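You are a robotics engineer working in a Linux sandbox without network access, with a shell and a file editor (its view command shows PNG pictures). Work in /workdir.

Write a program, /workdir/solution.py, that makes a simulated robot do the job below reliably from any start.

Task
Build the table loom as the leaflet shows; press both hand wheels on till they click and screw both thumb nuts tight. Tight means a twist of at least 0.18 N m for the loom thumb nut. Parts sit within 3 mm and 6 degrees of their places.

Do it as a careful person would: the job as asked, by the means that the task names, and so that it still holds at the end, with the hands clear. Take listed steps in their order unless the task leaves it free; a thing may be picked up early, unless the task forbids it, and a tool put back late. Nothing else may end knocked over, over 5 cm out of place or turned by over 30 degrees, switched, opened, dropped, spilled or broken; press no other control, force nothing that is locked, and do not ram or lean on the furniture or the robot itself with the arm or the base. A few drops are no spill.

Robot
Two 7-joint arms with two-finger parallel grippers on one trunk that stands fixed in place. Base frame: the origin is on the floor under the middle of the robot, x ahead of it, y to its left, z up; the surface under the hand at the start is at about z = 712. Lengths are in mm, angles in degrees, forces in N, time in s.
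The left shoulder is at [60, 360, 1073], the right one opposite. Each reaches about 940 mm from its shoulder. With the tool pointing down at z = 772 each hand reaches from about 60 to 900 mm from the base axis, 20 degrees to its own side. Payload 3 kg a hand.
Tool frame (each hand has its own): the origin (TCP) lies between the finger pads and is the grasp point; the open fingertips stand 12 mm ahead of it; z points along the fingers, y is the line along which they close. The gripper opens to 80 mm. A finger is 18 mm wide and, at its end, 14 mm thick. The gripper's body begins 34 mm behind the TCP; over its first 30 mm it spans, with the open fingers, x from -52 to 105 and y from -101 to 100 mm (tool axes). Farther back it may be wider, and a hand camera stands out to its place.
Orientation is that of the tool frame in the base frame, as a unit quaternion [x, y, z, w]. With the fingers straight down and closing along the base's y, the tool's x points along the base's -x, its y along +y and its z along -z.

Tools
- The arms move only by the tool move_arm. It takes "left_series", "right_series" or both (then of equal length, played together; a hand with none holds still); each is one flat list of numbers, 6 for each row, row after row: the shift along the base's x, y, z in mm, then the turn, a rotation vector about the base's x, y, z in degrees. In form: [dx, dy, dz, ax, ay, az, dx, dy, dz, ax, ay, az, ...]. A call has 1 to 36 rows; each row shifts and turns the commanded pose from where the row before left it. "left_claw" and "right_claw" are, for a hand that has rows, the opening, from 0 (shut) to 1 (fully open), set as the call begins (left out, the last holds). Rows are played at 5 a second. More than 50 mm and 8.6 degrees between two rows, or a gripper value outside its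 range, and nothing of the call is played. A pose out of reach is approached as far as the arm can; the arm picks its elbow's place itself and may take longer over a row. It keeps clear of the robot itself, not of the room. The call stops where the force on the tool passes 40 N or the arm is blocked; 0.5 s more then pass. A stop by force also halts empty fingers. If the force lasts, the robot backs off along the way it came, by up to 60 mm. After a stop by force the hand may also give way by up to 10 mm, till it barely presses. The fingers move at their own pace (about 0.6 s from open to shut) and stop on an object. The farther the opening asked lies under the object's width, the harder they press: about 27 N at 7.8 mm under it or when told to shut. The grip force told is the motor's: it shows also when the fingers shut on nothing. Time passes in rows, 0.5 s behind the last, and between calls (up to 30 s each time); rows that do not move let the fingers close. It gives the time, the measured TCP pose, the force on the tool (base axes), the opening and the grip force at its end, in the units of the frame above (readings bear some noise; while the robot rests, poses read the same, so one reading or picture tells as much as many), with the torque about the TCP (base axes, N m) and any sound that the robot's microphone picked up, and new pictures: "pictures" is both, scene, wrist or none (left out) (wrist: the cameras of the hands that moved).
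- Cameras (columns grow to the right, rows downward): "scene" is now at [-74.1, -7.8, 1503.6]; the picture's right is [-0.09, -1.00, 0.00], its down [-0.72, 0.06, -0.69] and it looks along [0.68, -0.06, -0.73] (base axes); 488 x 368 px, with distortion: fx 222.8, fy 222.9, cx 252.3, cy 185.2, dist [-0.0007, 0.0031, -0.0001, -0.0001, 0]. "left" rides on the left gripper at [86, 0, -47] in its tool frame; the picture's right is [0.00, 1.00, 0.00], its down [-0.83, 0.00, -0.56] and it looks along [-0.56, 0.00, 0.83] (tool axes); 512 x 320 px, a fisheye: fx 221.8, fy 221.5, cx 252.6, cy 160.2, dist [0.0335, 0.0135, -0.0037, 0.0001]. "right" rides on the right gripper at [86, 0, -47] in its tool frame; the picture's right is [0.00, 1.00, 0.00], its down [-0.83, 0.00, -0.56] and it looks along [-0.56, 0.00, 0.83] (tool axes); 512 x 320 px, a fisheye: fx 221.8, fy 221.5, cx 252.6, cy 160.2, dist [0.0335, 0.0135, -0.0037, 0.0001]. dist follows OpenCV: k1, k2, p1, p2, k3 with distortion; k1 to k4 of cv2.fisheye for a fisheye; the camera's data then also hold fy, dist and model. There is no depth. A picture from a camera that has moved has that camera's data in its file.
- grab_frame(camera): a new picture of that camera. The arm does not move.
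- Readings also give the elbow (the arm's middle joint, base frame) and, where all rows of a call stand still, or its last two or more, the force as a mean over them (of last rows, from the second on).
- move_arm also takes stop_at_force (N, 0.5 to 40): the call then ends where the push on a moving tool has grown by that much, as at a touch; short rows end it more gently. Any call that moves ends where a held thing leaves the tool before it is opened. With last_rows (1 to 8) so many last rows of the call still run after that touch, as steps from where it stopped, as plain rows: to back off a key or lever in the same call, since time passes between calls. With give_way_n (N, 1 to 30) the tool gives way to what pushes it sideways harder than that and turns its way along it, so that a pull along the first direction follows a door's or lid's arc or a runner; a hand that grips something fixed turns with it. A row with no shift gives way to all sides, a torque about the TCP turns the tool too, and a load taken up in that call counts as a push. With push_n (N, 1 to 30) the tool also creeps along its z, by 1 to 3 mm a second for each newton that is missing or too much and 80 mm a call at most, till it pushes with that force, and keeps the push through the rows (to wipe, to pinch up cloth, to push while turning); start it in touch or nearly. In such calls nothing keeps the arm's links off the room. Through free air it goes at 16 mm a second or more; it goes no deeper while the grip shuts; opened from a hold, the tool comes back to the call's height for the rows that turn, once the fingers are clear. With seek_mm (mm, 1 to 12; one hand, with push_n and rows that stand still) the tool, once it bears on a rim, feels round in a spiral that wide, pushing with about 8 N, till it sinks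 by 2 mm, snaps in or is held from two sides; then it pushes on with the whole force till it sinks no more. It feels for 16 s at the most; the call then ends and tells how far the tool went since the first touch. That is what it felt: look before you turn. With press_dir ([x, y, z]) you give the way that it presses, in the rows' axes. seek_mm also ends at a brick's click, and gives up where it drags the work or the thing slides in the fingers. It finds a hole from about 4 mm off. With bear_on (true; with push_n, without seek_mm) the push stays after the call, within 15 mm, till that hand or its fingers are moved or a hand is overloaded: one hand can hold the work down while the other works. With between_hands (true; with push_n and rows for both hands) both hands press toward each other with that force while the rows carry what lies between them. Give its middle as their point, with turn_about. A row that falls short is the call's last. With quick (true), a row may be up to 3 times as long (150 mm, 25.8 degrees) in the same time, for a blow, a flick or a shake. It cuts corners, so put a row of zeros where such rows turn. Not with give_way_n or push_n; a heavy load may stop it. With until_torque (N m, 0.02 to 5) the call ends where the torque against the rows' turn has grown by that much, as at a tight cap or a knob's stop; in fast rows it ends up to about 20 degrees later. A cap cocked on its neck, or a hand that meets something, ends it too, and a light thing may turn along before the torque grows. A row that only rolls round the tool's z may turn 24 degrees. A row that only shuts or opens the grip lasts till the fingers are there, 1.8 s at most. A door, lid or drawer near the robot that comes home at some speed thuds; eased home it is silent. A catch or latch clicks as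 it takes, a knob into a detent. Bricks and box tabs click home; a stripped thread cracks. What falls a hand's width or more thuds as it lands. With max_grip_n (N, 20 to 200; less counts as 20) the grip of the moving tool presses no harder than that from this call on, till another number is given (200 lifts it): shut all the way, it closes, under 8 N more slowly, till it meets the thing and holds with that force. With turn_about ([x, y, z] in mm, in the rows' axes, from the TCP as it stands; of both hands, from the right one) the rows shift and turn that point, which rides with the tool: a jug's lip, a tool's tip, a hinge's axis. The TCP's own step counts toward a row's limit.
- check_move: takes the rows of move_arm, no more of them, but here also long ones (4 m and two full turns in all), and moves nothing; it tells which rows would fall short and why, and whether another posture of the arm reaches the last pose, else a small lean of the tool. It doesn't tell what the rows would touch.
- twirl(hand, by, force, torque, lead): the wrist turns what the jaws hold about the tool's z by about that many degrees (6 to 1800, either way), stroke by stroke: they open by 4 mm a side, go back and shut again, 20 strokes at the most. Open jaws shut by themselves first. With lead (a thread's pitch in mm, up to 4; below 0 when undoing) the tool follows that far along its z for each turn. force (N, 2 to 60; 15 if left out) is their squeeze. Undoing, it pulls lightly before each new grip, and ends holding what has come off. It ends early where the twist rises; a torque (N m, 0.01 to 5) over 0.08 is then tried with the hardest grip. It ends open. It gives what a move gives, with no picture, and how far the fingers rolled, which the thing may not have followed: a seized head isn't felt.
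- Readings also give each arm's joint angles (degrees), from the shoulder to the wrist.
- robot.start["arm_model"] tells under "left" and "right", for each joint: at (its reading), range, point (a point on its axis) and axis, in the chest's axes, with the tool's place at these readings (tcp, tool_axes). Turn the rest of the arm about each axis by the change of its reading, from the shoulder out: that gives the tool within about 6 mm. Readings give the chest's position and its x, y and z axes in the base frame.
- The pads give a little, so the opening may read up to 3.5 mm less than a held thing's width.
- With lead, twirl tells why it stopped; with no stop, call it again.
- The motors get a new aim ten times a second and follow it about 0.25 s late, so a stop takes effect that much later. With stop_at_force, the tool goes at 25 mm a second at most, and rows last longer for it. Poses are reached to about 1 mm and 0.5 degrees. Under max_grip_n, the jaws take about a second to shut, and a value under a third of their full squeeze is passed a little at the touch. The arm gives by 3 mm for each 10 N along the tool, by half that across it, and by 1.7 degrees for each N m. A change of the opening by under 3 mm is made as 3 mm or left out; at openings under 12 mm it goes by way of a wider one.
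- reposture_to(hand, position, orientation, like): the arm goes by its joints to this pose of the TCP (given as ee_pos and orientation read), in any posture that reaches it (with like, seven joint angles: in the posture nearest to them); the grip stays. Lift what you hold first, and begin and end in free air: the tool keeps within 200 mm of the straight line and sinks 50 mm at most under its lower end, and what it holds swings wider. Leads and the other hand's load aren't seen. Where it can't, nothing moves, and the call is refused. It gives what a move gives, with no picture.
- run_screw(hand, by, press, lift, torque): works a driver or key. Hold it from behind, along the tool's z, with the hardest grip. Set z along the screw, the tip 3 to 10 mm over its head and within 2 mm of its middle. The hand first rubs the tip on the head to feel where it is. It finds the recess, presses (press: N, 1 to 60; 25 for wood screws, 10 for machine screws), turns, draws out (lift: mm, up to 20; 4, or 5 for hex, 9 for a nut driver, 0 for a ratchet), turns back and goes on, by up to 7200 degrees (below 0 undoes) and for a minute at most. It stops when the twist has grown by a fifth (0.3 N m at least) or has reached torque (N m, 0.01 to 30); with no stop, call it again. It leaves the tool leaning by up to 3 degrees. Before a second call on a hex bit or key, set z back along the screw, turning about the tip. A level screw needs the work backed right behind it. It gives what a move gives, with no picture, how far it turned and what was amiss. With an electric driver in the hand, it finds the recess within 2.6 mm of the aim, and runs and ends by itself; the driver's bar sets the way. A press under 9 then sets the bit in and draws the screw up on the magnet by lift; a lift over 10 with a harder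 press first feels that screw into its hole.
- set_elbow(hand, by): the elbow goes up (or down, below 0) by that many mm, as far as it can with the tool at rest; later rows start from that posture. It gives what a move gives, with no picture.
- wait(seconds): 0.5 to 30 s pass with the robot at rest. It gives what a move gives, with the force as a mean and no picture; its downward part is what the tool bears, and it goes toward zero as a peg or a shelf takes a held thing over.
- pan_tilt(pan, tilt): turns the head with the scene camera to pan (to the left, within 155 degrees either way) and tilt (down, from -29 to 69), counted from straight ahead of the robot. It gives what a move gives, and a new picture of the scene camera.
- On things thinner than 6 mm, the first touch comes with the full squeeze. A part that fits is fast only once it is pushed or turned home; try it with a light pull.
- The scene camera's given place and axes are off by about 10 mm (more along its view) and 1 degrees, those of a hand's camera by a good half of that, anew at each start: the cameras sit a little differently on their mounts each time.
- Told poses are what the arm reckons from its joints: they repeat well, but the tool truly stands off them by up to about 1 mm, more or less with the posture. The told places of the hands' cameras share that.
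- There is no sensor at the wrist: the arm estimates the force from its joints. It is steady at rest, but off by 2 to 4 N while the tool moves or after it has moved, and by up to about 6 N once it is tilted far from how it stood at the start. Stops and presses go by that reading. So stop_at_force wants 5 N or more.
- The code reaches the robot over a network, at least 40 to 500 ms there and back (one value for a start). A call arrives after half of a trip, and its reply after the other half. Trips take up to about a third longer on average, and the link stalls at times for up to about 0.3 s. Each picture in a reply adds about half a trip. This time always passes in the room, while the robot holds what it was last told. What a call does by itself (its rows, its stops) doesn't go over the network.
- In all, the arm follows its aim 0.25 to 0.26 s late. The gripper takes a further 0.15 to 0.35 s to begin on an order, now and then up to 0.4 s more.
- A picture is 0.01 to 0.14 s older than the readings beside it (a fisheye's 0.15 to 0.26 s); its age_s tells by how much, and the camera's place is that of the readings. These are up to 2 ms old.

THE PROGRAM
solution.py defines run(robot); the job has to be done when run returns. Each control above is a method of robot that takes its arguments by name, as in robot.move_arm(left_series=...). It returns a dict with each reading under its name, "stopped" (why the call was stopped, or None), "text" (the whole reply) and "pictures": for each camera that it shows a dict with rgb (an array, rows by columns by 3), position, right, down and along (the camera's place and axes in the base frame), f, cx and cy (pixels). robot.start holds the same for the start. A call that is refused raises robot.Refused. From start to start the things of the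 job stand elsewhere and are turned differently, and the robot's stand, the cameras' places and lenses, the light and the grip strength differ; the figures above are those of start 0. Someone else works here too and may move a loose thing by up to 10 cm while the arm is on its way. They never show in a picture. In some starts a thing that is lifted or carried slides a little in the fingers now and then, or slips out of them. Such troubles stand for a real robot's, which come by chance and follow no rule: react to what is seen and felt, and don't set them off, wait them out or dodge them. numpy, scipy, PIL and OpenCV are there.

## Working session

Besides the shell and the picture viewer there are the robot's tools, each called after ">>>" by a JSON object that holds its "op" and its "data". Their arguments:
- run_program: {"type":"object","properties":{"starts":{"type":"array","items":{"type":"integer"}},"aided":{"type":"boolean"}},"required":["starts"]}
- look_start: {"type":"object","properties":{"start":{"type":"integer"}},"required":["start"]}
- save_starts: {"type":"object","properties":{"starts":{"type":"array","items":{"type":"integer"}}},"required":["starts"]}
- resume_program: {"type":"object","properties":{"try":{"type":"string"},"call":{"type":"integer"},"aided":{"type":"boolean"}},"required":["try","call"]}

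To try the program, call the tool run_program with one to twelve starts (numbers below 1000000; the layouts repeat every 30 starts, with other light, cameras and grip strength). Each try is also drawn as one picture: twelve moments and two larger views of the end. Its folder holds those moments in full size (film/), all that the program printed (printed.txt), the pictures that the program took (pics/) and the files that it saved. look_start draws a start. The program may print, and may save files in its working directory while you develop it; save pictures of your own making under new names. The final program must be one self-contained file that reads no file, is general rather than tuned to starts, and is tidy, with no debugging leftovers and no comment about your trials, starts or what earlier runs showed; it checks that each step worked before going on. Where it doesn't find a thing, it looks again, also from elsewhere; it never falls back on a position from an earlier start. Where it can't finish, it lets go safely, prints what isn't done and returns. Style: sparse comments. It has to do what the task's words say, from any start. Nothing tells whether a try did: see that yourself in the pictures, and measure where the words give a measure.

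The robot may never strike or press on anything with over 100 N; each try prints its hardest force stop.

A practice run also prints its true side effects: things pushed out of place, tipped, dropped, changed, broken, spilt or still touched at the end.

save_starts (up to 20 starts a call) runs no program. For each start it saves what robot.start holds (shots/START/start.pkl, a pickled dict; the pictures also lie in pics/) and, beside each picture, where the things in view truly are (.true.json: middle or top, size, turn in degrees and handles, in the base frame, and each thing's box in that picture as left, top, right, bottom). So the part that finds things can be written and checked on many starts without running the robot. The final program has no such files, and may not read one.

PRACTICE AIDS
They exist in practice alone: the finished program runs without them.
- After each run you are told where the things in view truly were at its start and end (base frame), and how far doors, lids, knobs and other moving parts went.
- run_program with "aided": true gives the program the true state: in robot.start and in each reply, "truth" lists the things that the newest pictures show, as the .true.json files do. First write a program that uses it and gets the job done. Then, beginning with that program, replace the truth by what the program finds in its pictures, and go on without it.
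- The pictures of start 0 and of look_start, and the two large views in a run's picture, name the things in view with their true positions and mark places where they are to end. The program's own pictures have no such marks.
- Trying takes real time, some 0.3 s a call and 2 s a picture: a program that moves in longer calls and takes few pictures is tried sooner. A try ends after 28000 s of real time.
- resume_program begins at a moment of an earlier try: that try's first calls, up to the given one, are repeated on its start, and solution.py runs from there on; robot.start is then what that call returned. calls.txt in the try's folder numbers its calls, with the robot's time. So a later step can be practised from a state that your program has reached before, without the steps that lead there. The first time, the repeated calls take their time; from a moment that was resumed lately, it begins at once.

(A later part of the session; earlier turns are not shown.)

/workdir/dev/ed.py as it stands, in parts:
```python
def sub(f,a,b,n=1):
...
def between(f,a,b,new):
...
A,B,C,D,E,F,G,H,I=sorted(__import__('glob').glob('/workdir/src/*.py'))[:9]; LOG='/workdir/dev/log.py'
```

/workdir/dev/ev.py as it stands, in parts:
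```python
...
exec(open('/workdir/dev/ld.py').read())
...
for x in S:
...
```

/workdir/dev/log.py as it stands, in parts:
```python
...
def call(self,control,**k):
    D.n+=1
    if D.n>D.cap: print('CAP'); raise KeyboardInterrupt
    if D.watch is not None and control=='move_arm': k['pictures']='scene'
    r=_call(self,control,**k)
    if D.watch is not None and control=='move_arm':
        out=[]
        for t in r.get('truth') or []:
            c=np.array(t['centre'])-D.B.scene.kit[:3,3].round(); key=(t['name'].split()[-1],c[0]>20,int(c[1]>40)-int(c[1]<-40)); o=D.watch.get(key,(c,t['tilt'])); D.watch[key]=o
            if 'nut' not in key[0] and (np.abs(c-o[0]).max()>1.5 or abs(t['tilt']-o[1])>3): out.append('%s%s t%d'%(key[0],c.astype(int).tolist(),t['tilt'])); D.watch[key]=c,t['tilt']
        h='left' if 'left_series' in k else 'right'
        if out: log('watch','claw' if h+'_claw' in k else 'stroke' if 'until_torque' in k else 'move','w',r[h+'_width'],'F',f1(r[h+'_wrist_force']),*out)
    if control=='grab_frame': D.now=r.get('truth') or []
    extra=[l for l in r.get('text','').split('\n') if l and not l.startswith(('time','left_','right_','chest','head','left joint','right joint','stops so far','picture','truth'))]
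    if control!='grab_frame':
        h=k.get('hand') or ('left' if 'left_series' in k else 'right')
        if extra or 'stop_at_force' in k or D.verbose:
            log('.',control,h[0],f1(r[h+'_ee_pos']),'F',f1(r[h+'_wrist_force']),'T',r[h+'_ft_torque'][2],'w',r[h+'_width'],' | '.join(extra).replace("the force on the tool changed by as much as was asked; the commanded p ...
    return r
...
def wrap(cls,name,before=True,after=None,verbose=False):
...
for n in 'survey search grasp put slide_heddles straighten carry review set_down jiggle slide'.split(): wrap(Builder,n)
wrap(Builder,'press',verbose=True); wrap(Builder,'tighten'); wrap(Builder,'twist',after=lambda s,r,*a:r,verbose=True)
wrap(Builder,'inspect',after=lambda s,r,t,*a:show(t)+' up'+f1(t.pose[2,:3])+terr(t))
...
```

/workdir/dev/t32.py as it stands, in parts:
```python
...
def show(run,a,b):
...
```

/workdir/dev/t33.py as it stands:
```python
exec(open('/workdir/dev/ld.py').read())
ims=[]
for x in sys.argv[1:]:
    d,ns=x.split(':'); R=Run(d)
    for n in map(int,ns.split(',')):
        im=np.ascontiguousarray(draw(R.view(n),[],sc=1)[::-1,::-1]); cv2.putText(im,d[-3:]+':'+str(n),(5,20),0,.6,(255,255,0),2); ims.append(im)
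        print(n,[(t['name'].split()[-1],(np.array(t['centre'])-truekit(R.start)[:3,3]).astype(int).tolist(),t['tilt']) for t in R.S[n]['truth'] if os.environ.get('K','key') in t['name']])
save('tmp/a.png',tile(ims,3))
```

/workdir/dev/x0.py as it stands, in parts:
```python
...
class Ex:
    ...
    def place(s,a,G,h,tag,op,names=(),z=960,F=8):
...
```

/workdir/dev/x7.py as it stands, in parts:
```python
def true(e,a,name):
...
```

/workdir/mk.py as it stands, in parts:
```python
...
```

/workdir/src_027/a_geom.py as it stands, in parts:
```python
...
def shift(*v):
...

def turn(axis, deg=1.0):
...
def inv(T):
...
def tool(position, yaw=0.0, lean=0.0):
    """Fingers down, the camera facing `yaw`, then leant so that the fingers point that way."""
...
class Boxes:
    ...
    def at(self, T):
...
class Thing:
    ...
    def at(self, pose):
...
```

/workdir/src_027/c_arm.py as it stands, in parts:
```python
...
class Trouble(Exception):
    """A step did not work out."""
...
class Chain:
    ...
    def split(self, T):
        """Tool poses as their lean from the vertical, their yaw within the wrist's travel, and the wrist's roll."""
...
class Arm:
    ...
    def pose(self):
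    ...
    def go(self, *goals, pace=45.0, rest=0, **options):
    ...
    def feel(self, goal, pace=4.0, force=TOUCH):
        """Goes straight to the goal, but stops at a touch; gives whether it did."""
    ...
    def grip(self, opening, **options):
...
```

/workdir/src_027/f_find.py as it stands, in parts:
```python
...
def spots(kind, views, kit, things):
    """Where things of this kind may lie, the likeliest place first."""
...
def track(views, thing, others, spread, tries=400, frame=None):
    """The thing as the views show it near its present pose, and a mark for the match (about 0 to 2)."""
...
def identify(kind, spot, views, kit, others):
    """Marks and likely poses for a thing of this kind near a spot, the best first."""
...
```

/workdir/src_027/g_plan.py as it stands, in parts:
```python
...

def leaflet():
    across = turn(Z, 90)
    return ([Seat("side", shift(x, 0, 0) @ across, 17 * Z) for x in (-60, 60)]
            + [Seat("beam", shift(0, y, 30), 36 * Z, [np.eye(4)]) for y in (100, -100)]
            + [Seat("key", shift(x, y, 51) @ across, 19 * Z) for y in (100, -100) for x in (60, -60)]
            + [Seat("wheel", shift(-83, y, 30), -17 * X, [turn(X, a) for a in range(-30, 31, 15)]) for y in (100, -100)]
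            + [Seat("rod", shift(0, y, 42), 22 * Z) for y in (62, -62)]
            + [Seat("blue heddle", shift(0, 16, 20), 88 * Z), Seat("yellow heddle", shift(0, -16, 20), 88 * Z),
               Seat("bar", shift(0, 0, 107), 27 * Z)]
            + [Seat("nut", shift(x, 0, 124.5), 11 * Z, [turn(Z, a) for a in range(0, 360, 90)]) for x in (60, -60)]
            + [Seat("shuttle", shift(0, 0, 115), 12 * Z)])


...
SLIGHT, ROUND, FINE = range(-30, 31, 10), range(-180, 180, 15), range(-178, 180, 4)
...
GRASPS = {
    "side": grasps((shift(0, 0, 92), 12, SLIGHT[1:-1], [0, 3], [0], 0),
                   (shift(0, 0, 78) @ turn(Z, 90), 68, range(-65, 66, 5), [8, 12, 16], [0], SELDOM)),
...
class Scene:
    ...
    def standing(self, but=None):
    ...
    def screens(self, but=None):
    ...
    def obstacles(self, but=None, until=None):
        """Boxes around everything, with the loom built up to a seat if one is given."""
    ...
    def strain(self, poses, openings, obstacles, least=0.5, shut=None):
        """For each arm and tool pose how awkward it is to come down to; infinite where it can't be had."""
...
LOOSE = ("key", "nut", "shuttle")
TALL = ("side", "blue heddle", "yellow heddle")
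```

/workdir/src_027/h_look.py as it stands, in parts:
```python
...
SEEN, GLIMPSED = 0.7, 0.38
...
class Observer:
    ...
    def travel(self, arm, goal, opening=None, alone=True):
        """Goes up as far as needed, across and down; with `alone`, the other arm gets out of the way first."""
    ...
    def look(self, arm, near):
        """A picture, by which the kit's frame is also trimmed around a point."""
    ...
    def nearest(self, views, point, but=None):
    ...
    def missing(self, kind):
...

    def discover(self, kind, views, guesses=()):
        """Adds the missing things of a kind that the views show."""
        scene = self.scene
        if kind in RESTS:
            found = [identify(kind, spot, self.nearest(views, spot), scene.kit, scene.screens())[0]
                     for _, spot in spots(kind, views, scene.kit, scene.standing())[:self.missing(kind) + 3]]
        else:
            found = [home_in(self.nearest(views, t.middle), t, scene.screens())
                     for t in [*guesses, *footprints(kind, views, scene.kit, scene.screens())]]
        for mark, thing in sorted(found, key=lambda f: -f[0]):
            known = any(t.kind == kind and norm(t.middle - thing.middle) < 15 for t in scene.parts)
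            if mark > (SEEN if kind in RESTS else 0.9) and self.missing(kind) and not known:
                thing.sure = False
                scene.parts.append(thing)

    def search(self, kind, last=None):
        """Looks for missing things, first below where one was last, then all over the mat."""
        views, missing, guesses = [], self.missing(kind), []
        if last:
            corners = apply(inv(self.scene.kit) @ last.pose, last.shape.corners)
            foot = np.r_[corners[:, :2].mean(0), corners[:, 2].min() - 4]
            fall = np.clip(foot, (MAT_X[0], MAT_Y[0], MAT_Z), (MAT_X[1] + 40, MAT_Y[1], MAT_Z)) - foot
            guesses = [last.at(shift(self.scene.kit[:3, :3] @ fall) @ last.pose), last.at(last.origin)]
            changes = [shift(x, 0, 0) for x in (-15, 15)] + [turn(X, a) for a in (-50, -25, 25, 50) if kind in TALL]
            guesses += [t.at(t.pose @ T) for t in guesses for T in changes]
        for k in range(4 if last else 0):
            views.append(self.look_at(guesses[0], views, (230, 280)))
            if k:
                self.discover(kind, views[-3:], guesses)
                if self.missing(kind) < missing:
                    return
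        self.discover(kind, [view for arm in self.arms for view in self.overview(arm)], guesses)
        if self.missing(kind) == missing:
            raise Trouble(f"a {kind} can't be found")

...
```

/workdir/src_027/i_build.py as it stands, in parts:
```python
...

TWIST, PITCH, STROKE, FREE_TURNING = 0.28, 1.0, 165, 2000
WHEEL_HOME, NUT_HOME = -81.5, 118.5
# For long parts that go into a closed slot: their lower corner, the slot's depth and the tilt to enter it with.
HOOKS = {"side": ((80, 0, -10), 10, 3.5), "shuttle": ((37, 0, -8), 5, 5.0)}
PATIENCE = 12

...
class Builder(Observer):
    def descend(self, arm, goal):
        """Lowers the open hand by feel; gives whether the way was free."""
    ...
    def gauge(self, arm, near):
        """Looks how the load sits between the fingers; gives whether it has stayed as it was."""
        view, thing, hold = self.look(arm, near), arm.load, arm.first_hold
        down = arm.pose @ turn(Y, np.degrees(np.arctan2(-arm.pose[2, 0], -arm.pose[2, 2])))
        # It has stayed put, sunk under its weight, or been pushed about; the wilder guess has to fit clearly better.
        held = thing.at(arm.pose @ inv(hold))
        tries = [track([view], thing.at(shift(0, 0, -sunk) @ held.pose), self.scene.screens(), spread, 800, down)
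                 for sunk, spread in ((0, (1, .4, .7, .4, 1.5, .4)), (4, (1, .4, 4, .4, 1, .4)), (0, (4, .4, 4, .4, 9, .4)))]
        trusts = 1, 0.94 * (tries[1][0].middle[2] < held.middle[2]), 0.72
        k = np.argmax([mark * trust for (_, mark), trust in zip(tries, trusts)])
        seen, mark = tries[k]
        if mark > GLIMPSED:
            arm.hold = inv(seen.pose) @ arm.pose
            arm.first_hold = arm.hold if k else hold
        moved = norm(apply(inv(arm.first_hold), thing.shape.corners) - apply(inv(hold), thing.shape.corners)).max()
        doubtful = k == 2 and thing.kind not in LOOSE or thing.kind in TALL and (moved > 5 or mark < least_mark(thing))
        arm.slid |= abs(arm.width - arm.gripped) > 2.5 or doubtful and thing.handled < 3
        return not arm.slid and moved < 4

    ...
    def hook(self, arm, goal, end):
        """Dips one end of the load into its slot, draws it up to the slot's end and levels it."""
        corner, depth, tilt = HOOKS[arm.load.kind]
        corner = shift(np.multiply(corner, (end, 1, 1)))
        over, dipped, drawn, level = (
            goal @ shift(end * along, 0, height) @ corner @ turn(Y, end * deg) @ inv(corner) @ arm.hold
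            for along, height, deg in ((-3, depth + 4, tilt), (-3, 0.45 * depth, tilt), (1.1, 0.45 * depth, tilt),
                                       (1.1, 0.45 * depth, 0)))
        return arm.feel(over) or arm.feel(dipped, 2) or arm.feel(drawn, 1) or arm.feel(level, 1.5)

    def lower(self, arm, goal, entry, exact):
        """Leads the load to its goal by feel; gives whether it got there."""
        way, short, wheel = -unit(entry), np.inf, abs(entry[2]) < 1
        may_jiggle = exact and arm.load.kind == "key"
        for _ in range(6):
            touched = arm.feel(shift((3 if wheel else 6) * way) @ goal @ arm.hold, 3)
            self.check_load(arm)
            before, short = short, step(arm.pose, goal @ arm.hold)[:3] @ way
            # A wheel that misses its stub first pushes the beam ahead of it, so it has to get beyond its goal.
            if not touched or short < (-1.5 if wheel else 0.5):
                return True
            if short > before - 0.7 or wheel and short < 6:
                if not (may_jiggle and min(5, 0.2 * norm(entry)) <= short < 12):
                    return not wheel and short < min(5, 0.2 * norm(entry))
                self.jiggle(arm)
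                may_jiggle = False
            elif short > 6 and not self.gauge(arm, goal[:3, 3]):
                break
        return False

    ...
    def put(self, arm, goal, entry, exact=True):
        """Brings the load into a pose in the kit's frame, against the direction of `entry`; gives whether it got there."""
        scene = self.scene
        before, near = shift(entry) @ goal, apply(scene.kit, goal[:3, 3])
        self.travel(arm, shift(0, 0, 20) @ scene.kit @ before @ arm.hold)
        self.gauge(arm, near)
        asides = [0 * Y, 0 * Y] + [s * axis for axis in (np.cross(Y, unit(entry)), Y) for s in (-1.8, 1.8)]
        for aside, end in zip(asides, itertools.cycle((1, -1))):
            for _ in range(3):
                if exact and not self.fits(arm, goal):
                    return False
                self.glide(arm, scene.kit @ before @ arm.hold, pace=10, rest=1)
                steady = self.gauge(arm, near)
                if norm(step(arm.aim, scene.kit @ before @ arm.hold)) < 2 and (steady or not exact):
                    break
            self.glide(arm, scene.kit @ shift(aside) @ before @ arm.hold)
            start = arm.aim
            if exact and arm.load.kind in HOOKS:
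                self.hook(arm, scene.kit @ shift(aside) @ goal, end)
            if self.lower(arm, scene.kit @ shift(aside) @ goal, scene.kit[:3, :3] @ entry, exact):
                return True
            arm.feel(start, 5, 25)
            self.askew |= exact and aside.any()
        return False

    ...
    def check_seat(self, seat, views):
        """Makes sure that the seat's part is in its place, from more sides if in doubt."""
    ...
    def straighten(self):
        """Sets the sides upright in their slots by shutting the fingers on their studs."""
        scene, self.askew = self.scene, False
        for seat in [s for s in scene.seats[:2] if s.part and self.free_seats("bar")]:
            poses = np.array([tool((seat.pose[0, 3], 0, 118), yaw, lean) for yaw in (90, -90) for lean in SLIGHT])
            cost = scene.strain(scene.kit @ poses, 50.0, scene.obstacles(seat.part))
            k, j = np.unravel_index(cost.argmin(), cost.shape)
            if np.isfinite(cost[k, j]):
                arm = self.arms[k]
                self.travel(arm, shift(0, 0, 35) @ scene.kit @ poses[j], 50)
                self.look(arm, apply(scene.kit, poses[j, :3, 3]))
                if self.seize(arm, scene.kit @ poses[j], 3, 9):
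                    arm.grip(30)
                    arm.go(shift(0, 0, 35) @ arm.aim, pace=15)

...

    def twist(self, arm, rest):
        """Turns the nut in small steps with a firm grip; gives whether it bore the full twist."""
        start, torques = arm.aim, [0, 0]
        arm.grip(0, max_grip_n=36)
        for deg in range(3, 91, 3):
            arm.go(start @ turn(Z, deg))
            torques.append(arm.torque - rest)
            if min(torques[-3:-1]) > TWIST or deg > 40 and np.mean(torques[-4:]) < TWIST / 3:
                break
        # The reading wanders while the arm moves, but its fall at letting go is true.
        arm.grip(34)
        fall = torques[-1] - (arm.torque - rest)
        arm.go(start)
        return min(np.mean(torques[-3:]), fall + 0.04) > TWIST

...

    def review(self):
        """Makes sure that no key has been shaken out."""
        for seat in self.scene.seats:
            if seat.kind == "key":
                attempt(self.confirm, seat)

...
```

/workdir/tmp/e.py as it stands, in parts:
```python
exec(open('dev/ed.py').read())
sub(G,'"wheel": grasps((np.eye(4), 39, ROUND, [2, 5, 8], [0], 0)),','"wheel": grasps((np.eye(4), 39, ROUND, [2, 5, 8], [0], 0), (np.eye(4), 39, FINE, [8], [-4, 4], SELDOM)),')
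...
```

```bash
cd /workdir; export OMP_NUM_THREADS=1 OPENBLAS_NUM_THREADS=1; python3 dev/ev.py 027_start120 480 745 | grep -v -E '^[0-9 ]*(bar|nut)[^;]*$' | cut -c1-200 | head -30; K=side python3 dev/t33.py 027_start120:505,518,531,558,569,575; N=40 W=110 ./S 027_start120 | tail -24
```

```text
484 side[69,0,57] t7; rod[7,62,43] t91; rod[7,-62,43] t91; key[69,-100,51] t7; key[69,101,51] t7 | 500 side[75,0,57] t12; key[74,-100,51] t12; key[74,101,51] t12 | 505 side[-63,1,57] t5; rod[10,62,44]
505 [('side', [75, 0, 58], 13), ('side', [-63, 1, 57], 5)]
518 [('side', [75, 0, 58], 12), ('side', [-61, 1, 57], 3)]
531 [('side', [77, 0, 58], 15), ('side', [-65, 1, 57], 7)]
558 [('side', [77, 0, 59], 14), ('side', [-60, 1, 57], 2)]
569 [('side', [80, 0, 58], 17), ('side', [-61, 1, 57], 2)]
605 gauge bar v605 marks 0.28 0.29 0.71 [-4.6 0.2 0.5 -0.1 4.6 0.1] MOVED SLID TRUE err[3.4 -0.6 1.6] yaw 179.
605 !! TROUBLE the bar does not go in
609 gauge bar v609 marks 1.02 0.98 1.05 [3.0 -1.0 0.1 0.1 -0.9 -0.3] MOVED SLID TRUE err[0.1 -0.2 1.3] yaw 89.
611 gauge bar v611 marks 0.85 1.06 1.14 [0 0.1 -0.3 0 0.1 0] MOVED SLID TRUE err[0.3 -0.2 1.0] yaw 89.0/179 ti
661 shows_seated -> False !!
663 shows_seated -> False !!
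665 shows_seated -> False !!
665 !! TROUBLE the nut does not sit right
684 shows_seated -> False !!
686 shows_seated -> False !!
688 shows_seated -> False !!
688 !! TROUBLE the nut does not sit right
707 shows_seated -> False !!
709 shows_seated -> False !!
711 shows_seated -> False !!
711 !! TROUBLE the nut does not sit right
715 !! TROUBLE no way to take the nut
719 !! TROUBLE no way to take the nut
737 shows_seated -> False !!
751 shows_seated -> False !!
753 shows_seated -> False !!
755 shows_seated -> False !!
755 !! TROUBLE the nut does not sit right
763 shows_seated -> False !!Traceback (most recent call last):
  File "/workdir/dev/t33.py", line 6, in <module>
    im=np.ascontiguousarray(draw(R.view(n),[],sc=1)[::-1,::-1]); cv2.putText(im,d[-3:]+':'+str(n),(5,20),0,.6,(255,255,0),2); ims.append(im)
                                 ~~~~~~^^^
  File "<string>", line 50, in view
KeyError: 575
```

View /workdir/tmp/a.png

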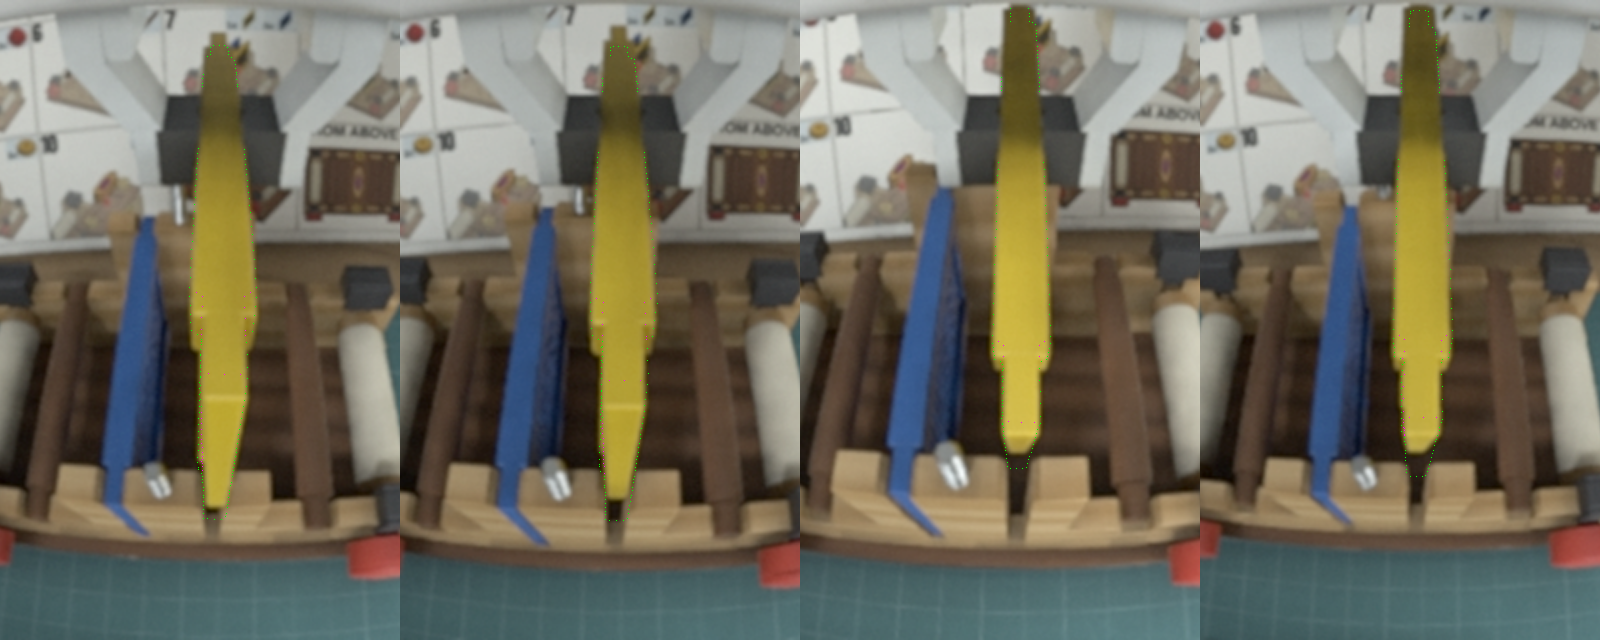

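```bash
cd /workdir; export OMP_NUM_THREADS=1 OPENBLAS_NUM_THREADS=1; python3 - <<'E'
exec(open('dev/ed.py').read())
sub(I,'''TWIST, PITCH, STROKE, FREE_TURNING = 0.28, 1.0, 165, 2000
''','''TWIST, PITCH, STROKE, FREE_TURNING = 0.24, 1.0, 180, 1900
RIB_SPACING, BETWEEN_RIBS = 60, 24.0
''')
between(I,'# For long parts that go','PATIENCE','''# For long parts that go into a closed slot: their lower corner, the slot's depth, the first dip and the tilt for it.
HOOKS = {"side": ((80, 0, -10), 10, 5.5, 3.5), "shuttle": ((37, 0, -8), 5, 2.75, 5.0),
         **dict.fromkeys(HEDDLES, ((52.4, 0, 0), 81.3, 4.5, 4.0))}
''')
sub(G,'''TALL = ("side", "blue heddle", "yellow heddle")''','''HEDDLES = ("blue heddle", "yellow heddle")
TALL = ("side",) + HEDDLES''')
sub(G,'(shift(0, 0, 92), 12, SLIGHT[1:-1], [0, 3], [0], 0)','(shift(0, 0, 92), 12, SLIGHT, [0, 3], [0], 0)')
sub(I,'corner, depth, tilt = HOOKS','corner, depth, dip, tilt = HOOKS')
sub(I,'''((-3, depth + 4, tilt), (-3, 0.45 * depth, tilt), (1.1, 0.45 * depth, tilt),
                                       (1.1, 0.45 * depth, 0)))''','''((-3, depth + 4, tilt), (-3, depth - dip, tilt), (1.1, depth - dip, tilt),
                                       (1.1, depth - dip, 0)))''')
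sub(I,'''        held = thing.at(arm.pose @ inv(hold))
''','''        held, sway = thing.at(arm.pose @ inv(hold)), 0.2 if thing.kind in HEDDLES else 1.5
''')
sub(I,'((0, (1, .4, .7, .4, 1.5, .4)), (4, (1, .4, 4, .4, 1, .4)),','((0, (1, .4, .7, .4, sway, .4)), (4, (1, .4, 4, .4, sway, .4)),')
sub(I,'''            elif short > 6 and not self.gauge(arm, goal[:3, 3]):''','''            elif short > 6 and (arm.load.kind in HEDDLES or not self.gauge(arm, goal[:3, 3])):''')
sub(I,'''            if exact and arm.load.kind in HOOKS:
                self.hook(arm, scene.kit @ shift(aside) @ goal, end)
            if self.lower(arm, scene.kit @ shift(aside) @ goal, scene.kit[:3, :3] @ entry, exact):
                return True
            arm.feel(start, 5, 25)
            self.askew |= exact and aside.any()
''','''            caught = exact and kind in HOOKS and self.hook(arm, aim, end) and kind in HEDDLES
            if not caught and self.lower(arm, aim, scene.kit[:3, :3] @ entry, exact):
                return True
            arm.feel(start, 5, 25)
            # A heddle that has caught turns between the fingers, which its end-on view does not show.
            arm.slid |= kind in HEDDLES
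            self.askew |= exact
''')
sub(I,'''            start = arm.aim
            caught''','''            start, aim = arm.aim, scene.kit @ shift(aside) @ goal
            caught''')
sub(I,'''        scene = self.scene
        before, near = shift(entry)''','''        scene, kind = self.scene, arm.load.kind
        before, near = shift(entry)''')
sub(I,'scene.strain(scene.kit @ poses, 50.0, scene.obstacles(seat.part))','scene.strain(scene.kit @ poses, 70.0, scene.obstacles(seat.part))')
sub(I,'shift(0, 0, 35) @ scene.kit @ poses[j], 50)','shift(0, 0, 35) @ scene.kit @ poses[j], 70)')
between(I,'    def twist(','    def review(','''    def screw(self, arm, seat, start):
        """Turns a nut stroke by stroke, at the end in small steps, until it bears the twist."""
        deg, torques = 0, []
        for _ in range(20):
            arm.go(start @ turn(Z, deg))
            torques.append(arm.torque)
            width = arm.grip(0, max_grip_n=36)
            if not 20 < width < 28:
                return
            seat.fast, seat.turned = True, seat.turned - deg
            for deg in [*range(deg + 12, STROKE, 12)] * (seat.turned > FREE_TURNING) + [STROKE]:
                stopped = arm.go(start @ shift(0, 0, PITCH * deg / 360) @ turn(Z, deg), until_torque=0.5)
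                torques.append(arm.torque)
                width, slipped = min(width, arm.width), arm.width > width + 0.55
                if stopped or slipped or arm.torque - np.median(torques[-12:]) > TWIST + 0.04:
                    break
            # The reading wanders while the arm moves, but its fall at letting go is true.
            # To ride up a rib, the pads have to pass a peak of well over the twist.
            arm.grip(34)
            seat.turned, seat.done = seat.turned + deg, torques[-1] - arm.torque > (TWIST / 2 if slipped else TWIST)
            if seat.done:
                return
            # The next grip comes just past the middle between two ribs: short of it, it would jerk the nut loose.
            deg = (deg + (3 if width < BETWEEN_RIBS else 18)) % RIB_SPACING

    def tighten(self, seat):
        scene, nut = self.scene, seat.part
        poses = np.array([tool((*seat.pose[:2, 3], NUT_HOME + 10), yaw) for yaw in range(180, -180, -15)])
        cost = scene.strain(scene.kit @ poses, 38.0, scene.obstacles(nut))
        cost += [np.abs(arm.chain.split(scene.kit @ poses)[2] + 45) / 30 for arm in self.arms]
        cost = np.max([np.roll(cost, -k, 1) for k in range(STROKE // 15 + 1)], 0)
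        k, j = np.unravel_index(cost.argmin(), cost.shape)
        arm = self.arms[k]
        self.travel(arm, shift(0, 0, 30) @ scene.kit @ poses[j] @ turn(Z, STROKE / 2), 38)
        seen, mark = track([self.look(arm, nut.middle)], nut, scene.screens(nut), (1.5, 1.5, 1.5, 1, 1, 0))
        if mark > SEEN:
            start = shift((seen.middle - nut.middle) * (1, 1, 0)) @ scene.kit @ poses[j]
            arm.go(shift(0, 0, 20) @ start, pace=10)
            if self.descend(arm, start):
                self.screw(arm, seat, start)
            arm.grip(38, max_grip_n=200)
            arm.go(shift(0, 0, 35) @ arm.aim, pace=10, rest=1)
        seat.pose[2, 3] = NUT_HOME if seat.done else max(NUT_HOME, NUT_START - PITCH * seat.turned / 360)
        self.check_seat(seat, [self.look(arm, nut.middle)])
        if not seat.done:
            raise Trouble("the nut does not get tight")
        if all(s.done for s in scene.seats if s.kind == "nut"):
            self.review()

''')
sub(I,'WHEEL_HOME, NUT_HOME = -81.5, 118.5\n','')
sub(G,'def leaflet():','WHEEL_HOME, NUT_START, NUT_HOME = -81.5, 124.5, 118.5\n\n\ndef leaflet():')
sub(G,'shift(x, 0, 124.5)','shift(x, 0, NUT_START)')
sub(H,'''            found = [identify(kind, spot, self.nearest(views, spot), scene.kit, scene.screens())[0]
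                     for _, spot in spots(kind, views, scene.kit, scene.standing())[:self.missing(kind) + 3]]
''','''            places = [(spot, self.nearest(views, spot)) for _, spot in spots(kind, views, scene.kit, scene.standing())]
            places = [place for place in places if len(place[1]) >= witnesses][:self.missing(kind) + 3]
            found = [identify(kind, *place, scene.kit, scene.screens())[0] for place in places]
''')
sub(H,'def discover(self, kind, views, guesses=()):','def discover(self, kind, views, guesses=(), witnesses=1):')
sub(H,'self.discover(kind, views[-3:], guesses)','self.discover(kind, views[-3:], guesses, 2)')
sub(LOG,"wrap(Builder,'twist',after=lambda s,r,*a:r,verbose=True)","wrap(Builder,'screw',after=lambda s,r,a,seat,*x:seat.done,verbose=True)")
sub(LOG,"key=(t['name'].split()[-1],","key=(t['name'].replace(' heddle','').split()[-1],")
sub(LOG,"    if D.watch is not None and control=='move_arm': k['pictures']='scene'","    W=D.watch is not None and control=='move_arm' and 0.4<k.get('left_claw',k.get('right_claw',0))<0.45\n    if W: k['pictures']='scene'")
sub(LOG,"    if D.watch is not None and control=='move_arm':\n","    if W:\n")
E
cat dev/ed.py; grep -n "def nearest" -A3 src/h_look.py; cat dev/t14.py | head -40
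```

```text
def sub(f,a,b,n=1):
    s=open(f).read(); assert s.count(a)>=1,(f,a); open(f,'w').write(s.replace(a,b) if n==0 else s.replace(a,b,n))
def between(f,a,b,new):
    s=open(f).read(); i=s.index(a); j=s.index(b,i) if b else len(s); open(f,'w').write(s[:i]+new+s[j:])
A,B,C,D,E,F,G,H,I=sorted(__import__('glob').glob('/workdir/src/*.py'))[:9]; LOG='/workdir/dev/log.py'
181:    def nearest(self, views, point, but=None):
182-        clear = [v for v in views if v.sees(point[None, None], self.scene.screens(but))[1].all()]
183-        return sorted(clear or views, key=lambda v: norm(v.eye - point))[:3]
184-
exec(open('/workdir/dev/ld.py').read())
# planner on true poses of all layouts
import json
V,K0,tr=survey14(0); B0=bystanders(V,K0,kitthings(K0)[2:])
for n in [int(a) for a in sys.argv[1:]] or range(30):
    tr=list({(t['name'],tuple(t['centre'])):t for f in glob.glob(f'shots/{n}/pics/*.true.json') for t in json.load(open(f))['things']}.values())
    K=shift(715,-110-{4:100,13:100,21:100,23:50}.get(n,0),732); sc=Scene(K,mkarms(n))
    if n in N14: V,K1,_=survey14(n); sc.room+=bystanders(V,K1,sc.standing())
    else: sc.room+=[b.at(shift(18*(i==0),0,0)@K@inv(K0)@b.pose) for i,b in enumerate(B0)]
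    L=[]
    for t in tr:
        k=[k for k in('key','nut','shuttle') if k in t['name']]
        if not k: continue
        P=shift(t['centre'])@turn(Z,t['yaw'])
        if t['tilt']>80: P=P@(turn(X,90) if t['foot_top_z'][1]-t['foot_top_z'][0]<20 else turn(X,90)@turn(Z,90))
        elif t['tilt']>30 and k[0]=='key': P=P@turn(Y,t['tilt'])
        elif t['tilt']>5:
            c=apply(inv(K),t['centre']); d=[-X,X,-Y][int(np.argmin(np.abs([c[0]+205,c[0]-105,c[1]+380])))]; P=shift(t['centre'])@turn(np.cross(Z,d),t['tilt'])@turn(Z,t['yaw'])
        L.append(Thing(k[0],P))
    sc.parts+=L; t0=time.time()
    def do(th,S,tag):
        for k in range(3):
            m=sc.plan(th,S or [s for s in sc.seats if s.kind==th.kind],not S)
            if not m or m.cost>(5.8 if m.seat else 7) or tag and th.middle[0]>800: print(n,tag,th.kind,th.middle.round(),round(angle(th.pose[:3,2],Z)),desc(m,th,sc))
            if not m:
                print("  pick",sc.pickups(th)[0].min(),"sweep",clearance(th.shape.boxes,[shift(0,0,8)@th.pose],sc.obstacles(th),None,RISE),round(heading(th.pose[:3,0])),[(t.kind,apply(inv(K),t.middle).round().tolist(),th.boxes.gaps(t.boxes).min().round(1)) for t in sc.screens(th) if th.boxes.gaps(t.boxes).min()<25]); return
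            th.pose=K@m.goal; th.handled=True
            if m.seat or not S: return m.seat
    for th in L:
        s=[s for s in sc.seats if s.kind==th.kind][0]; c=apply(inv(K),th.middle)
        if c[0]>-150 and abs(c[1])<230:
            a,b=sc.pickups(th)[0].min(),sc.pickups(th,s)[0].min()
            if a>5 and c[0]>0:
                H=[h for h in sc.parts if 'heddle' in h.kind]
                for h in H: h.pose=h.pose@shift(-55,0,0)
                a2=sc.pickups(th)[0].min(); print(n,'slide',a,a2)
                if a2<a-1:
                    a=a2; blk=[t for t in L if t.boxes.gaps(Boxes.join([h.boxes for h in H])).min()<6]
                    for h in H: h.pose=h.pose@shift(55,0,0)
                    for t in blk: do(t,[],'clear')
```

```bash
cd /workdir && python3 mk.py && python3 -c "import ast;ast.parse(open('solution.py').read())" && wc -l solution.py src/*.py && ls
```

```text
  2077 solution.py
   231 src/a_geom.py
    81 src/b_parts.py
   192 src/c_arm.py
   134 src/d_view.py
   159 src/e_fit.py
   159 src/f_find.py
   290 src/g_plan.py
   242 src/h_look.py
   415 src/i_build.py
  3980 total
L
S
dev
mk.py
pics
runs
shots
solution.py
src
src_015
src_020
src_021
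src_024
src_027
start0
tab.py
tmp
up.py
```

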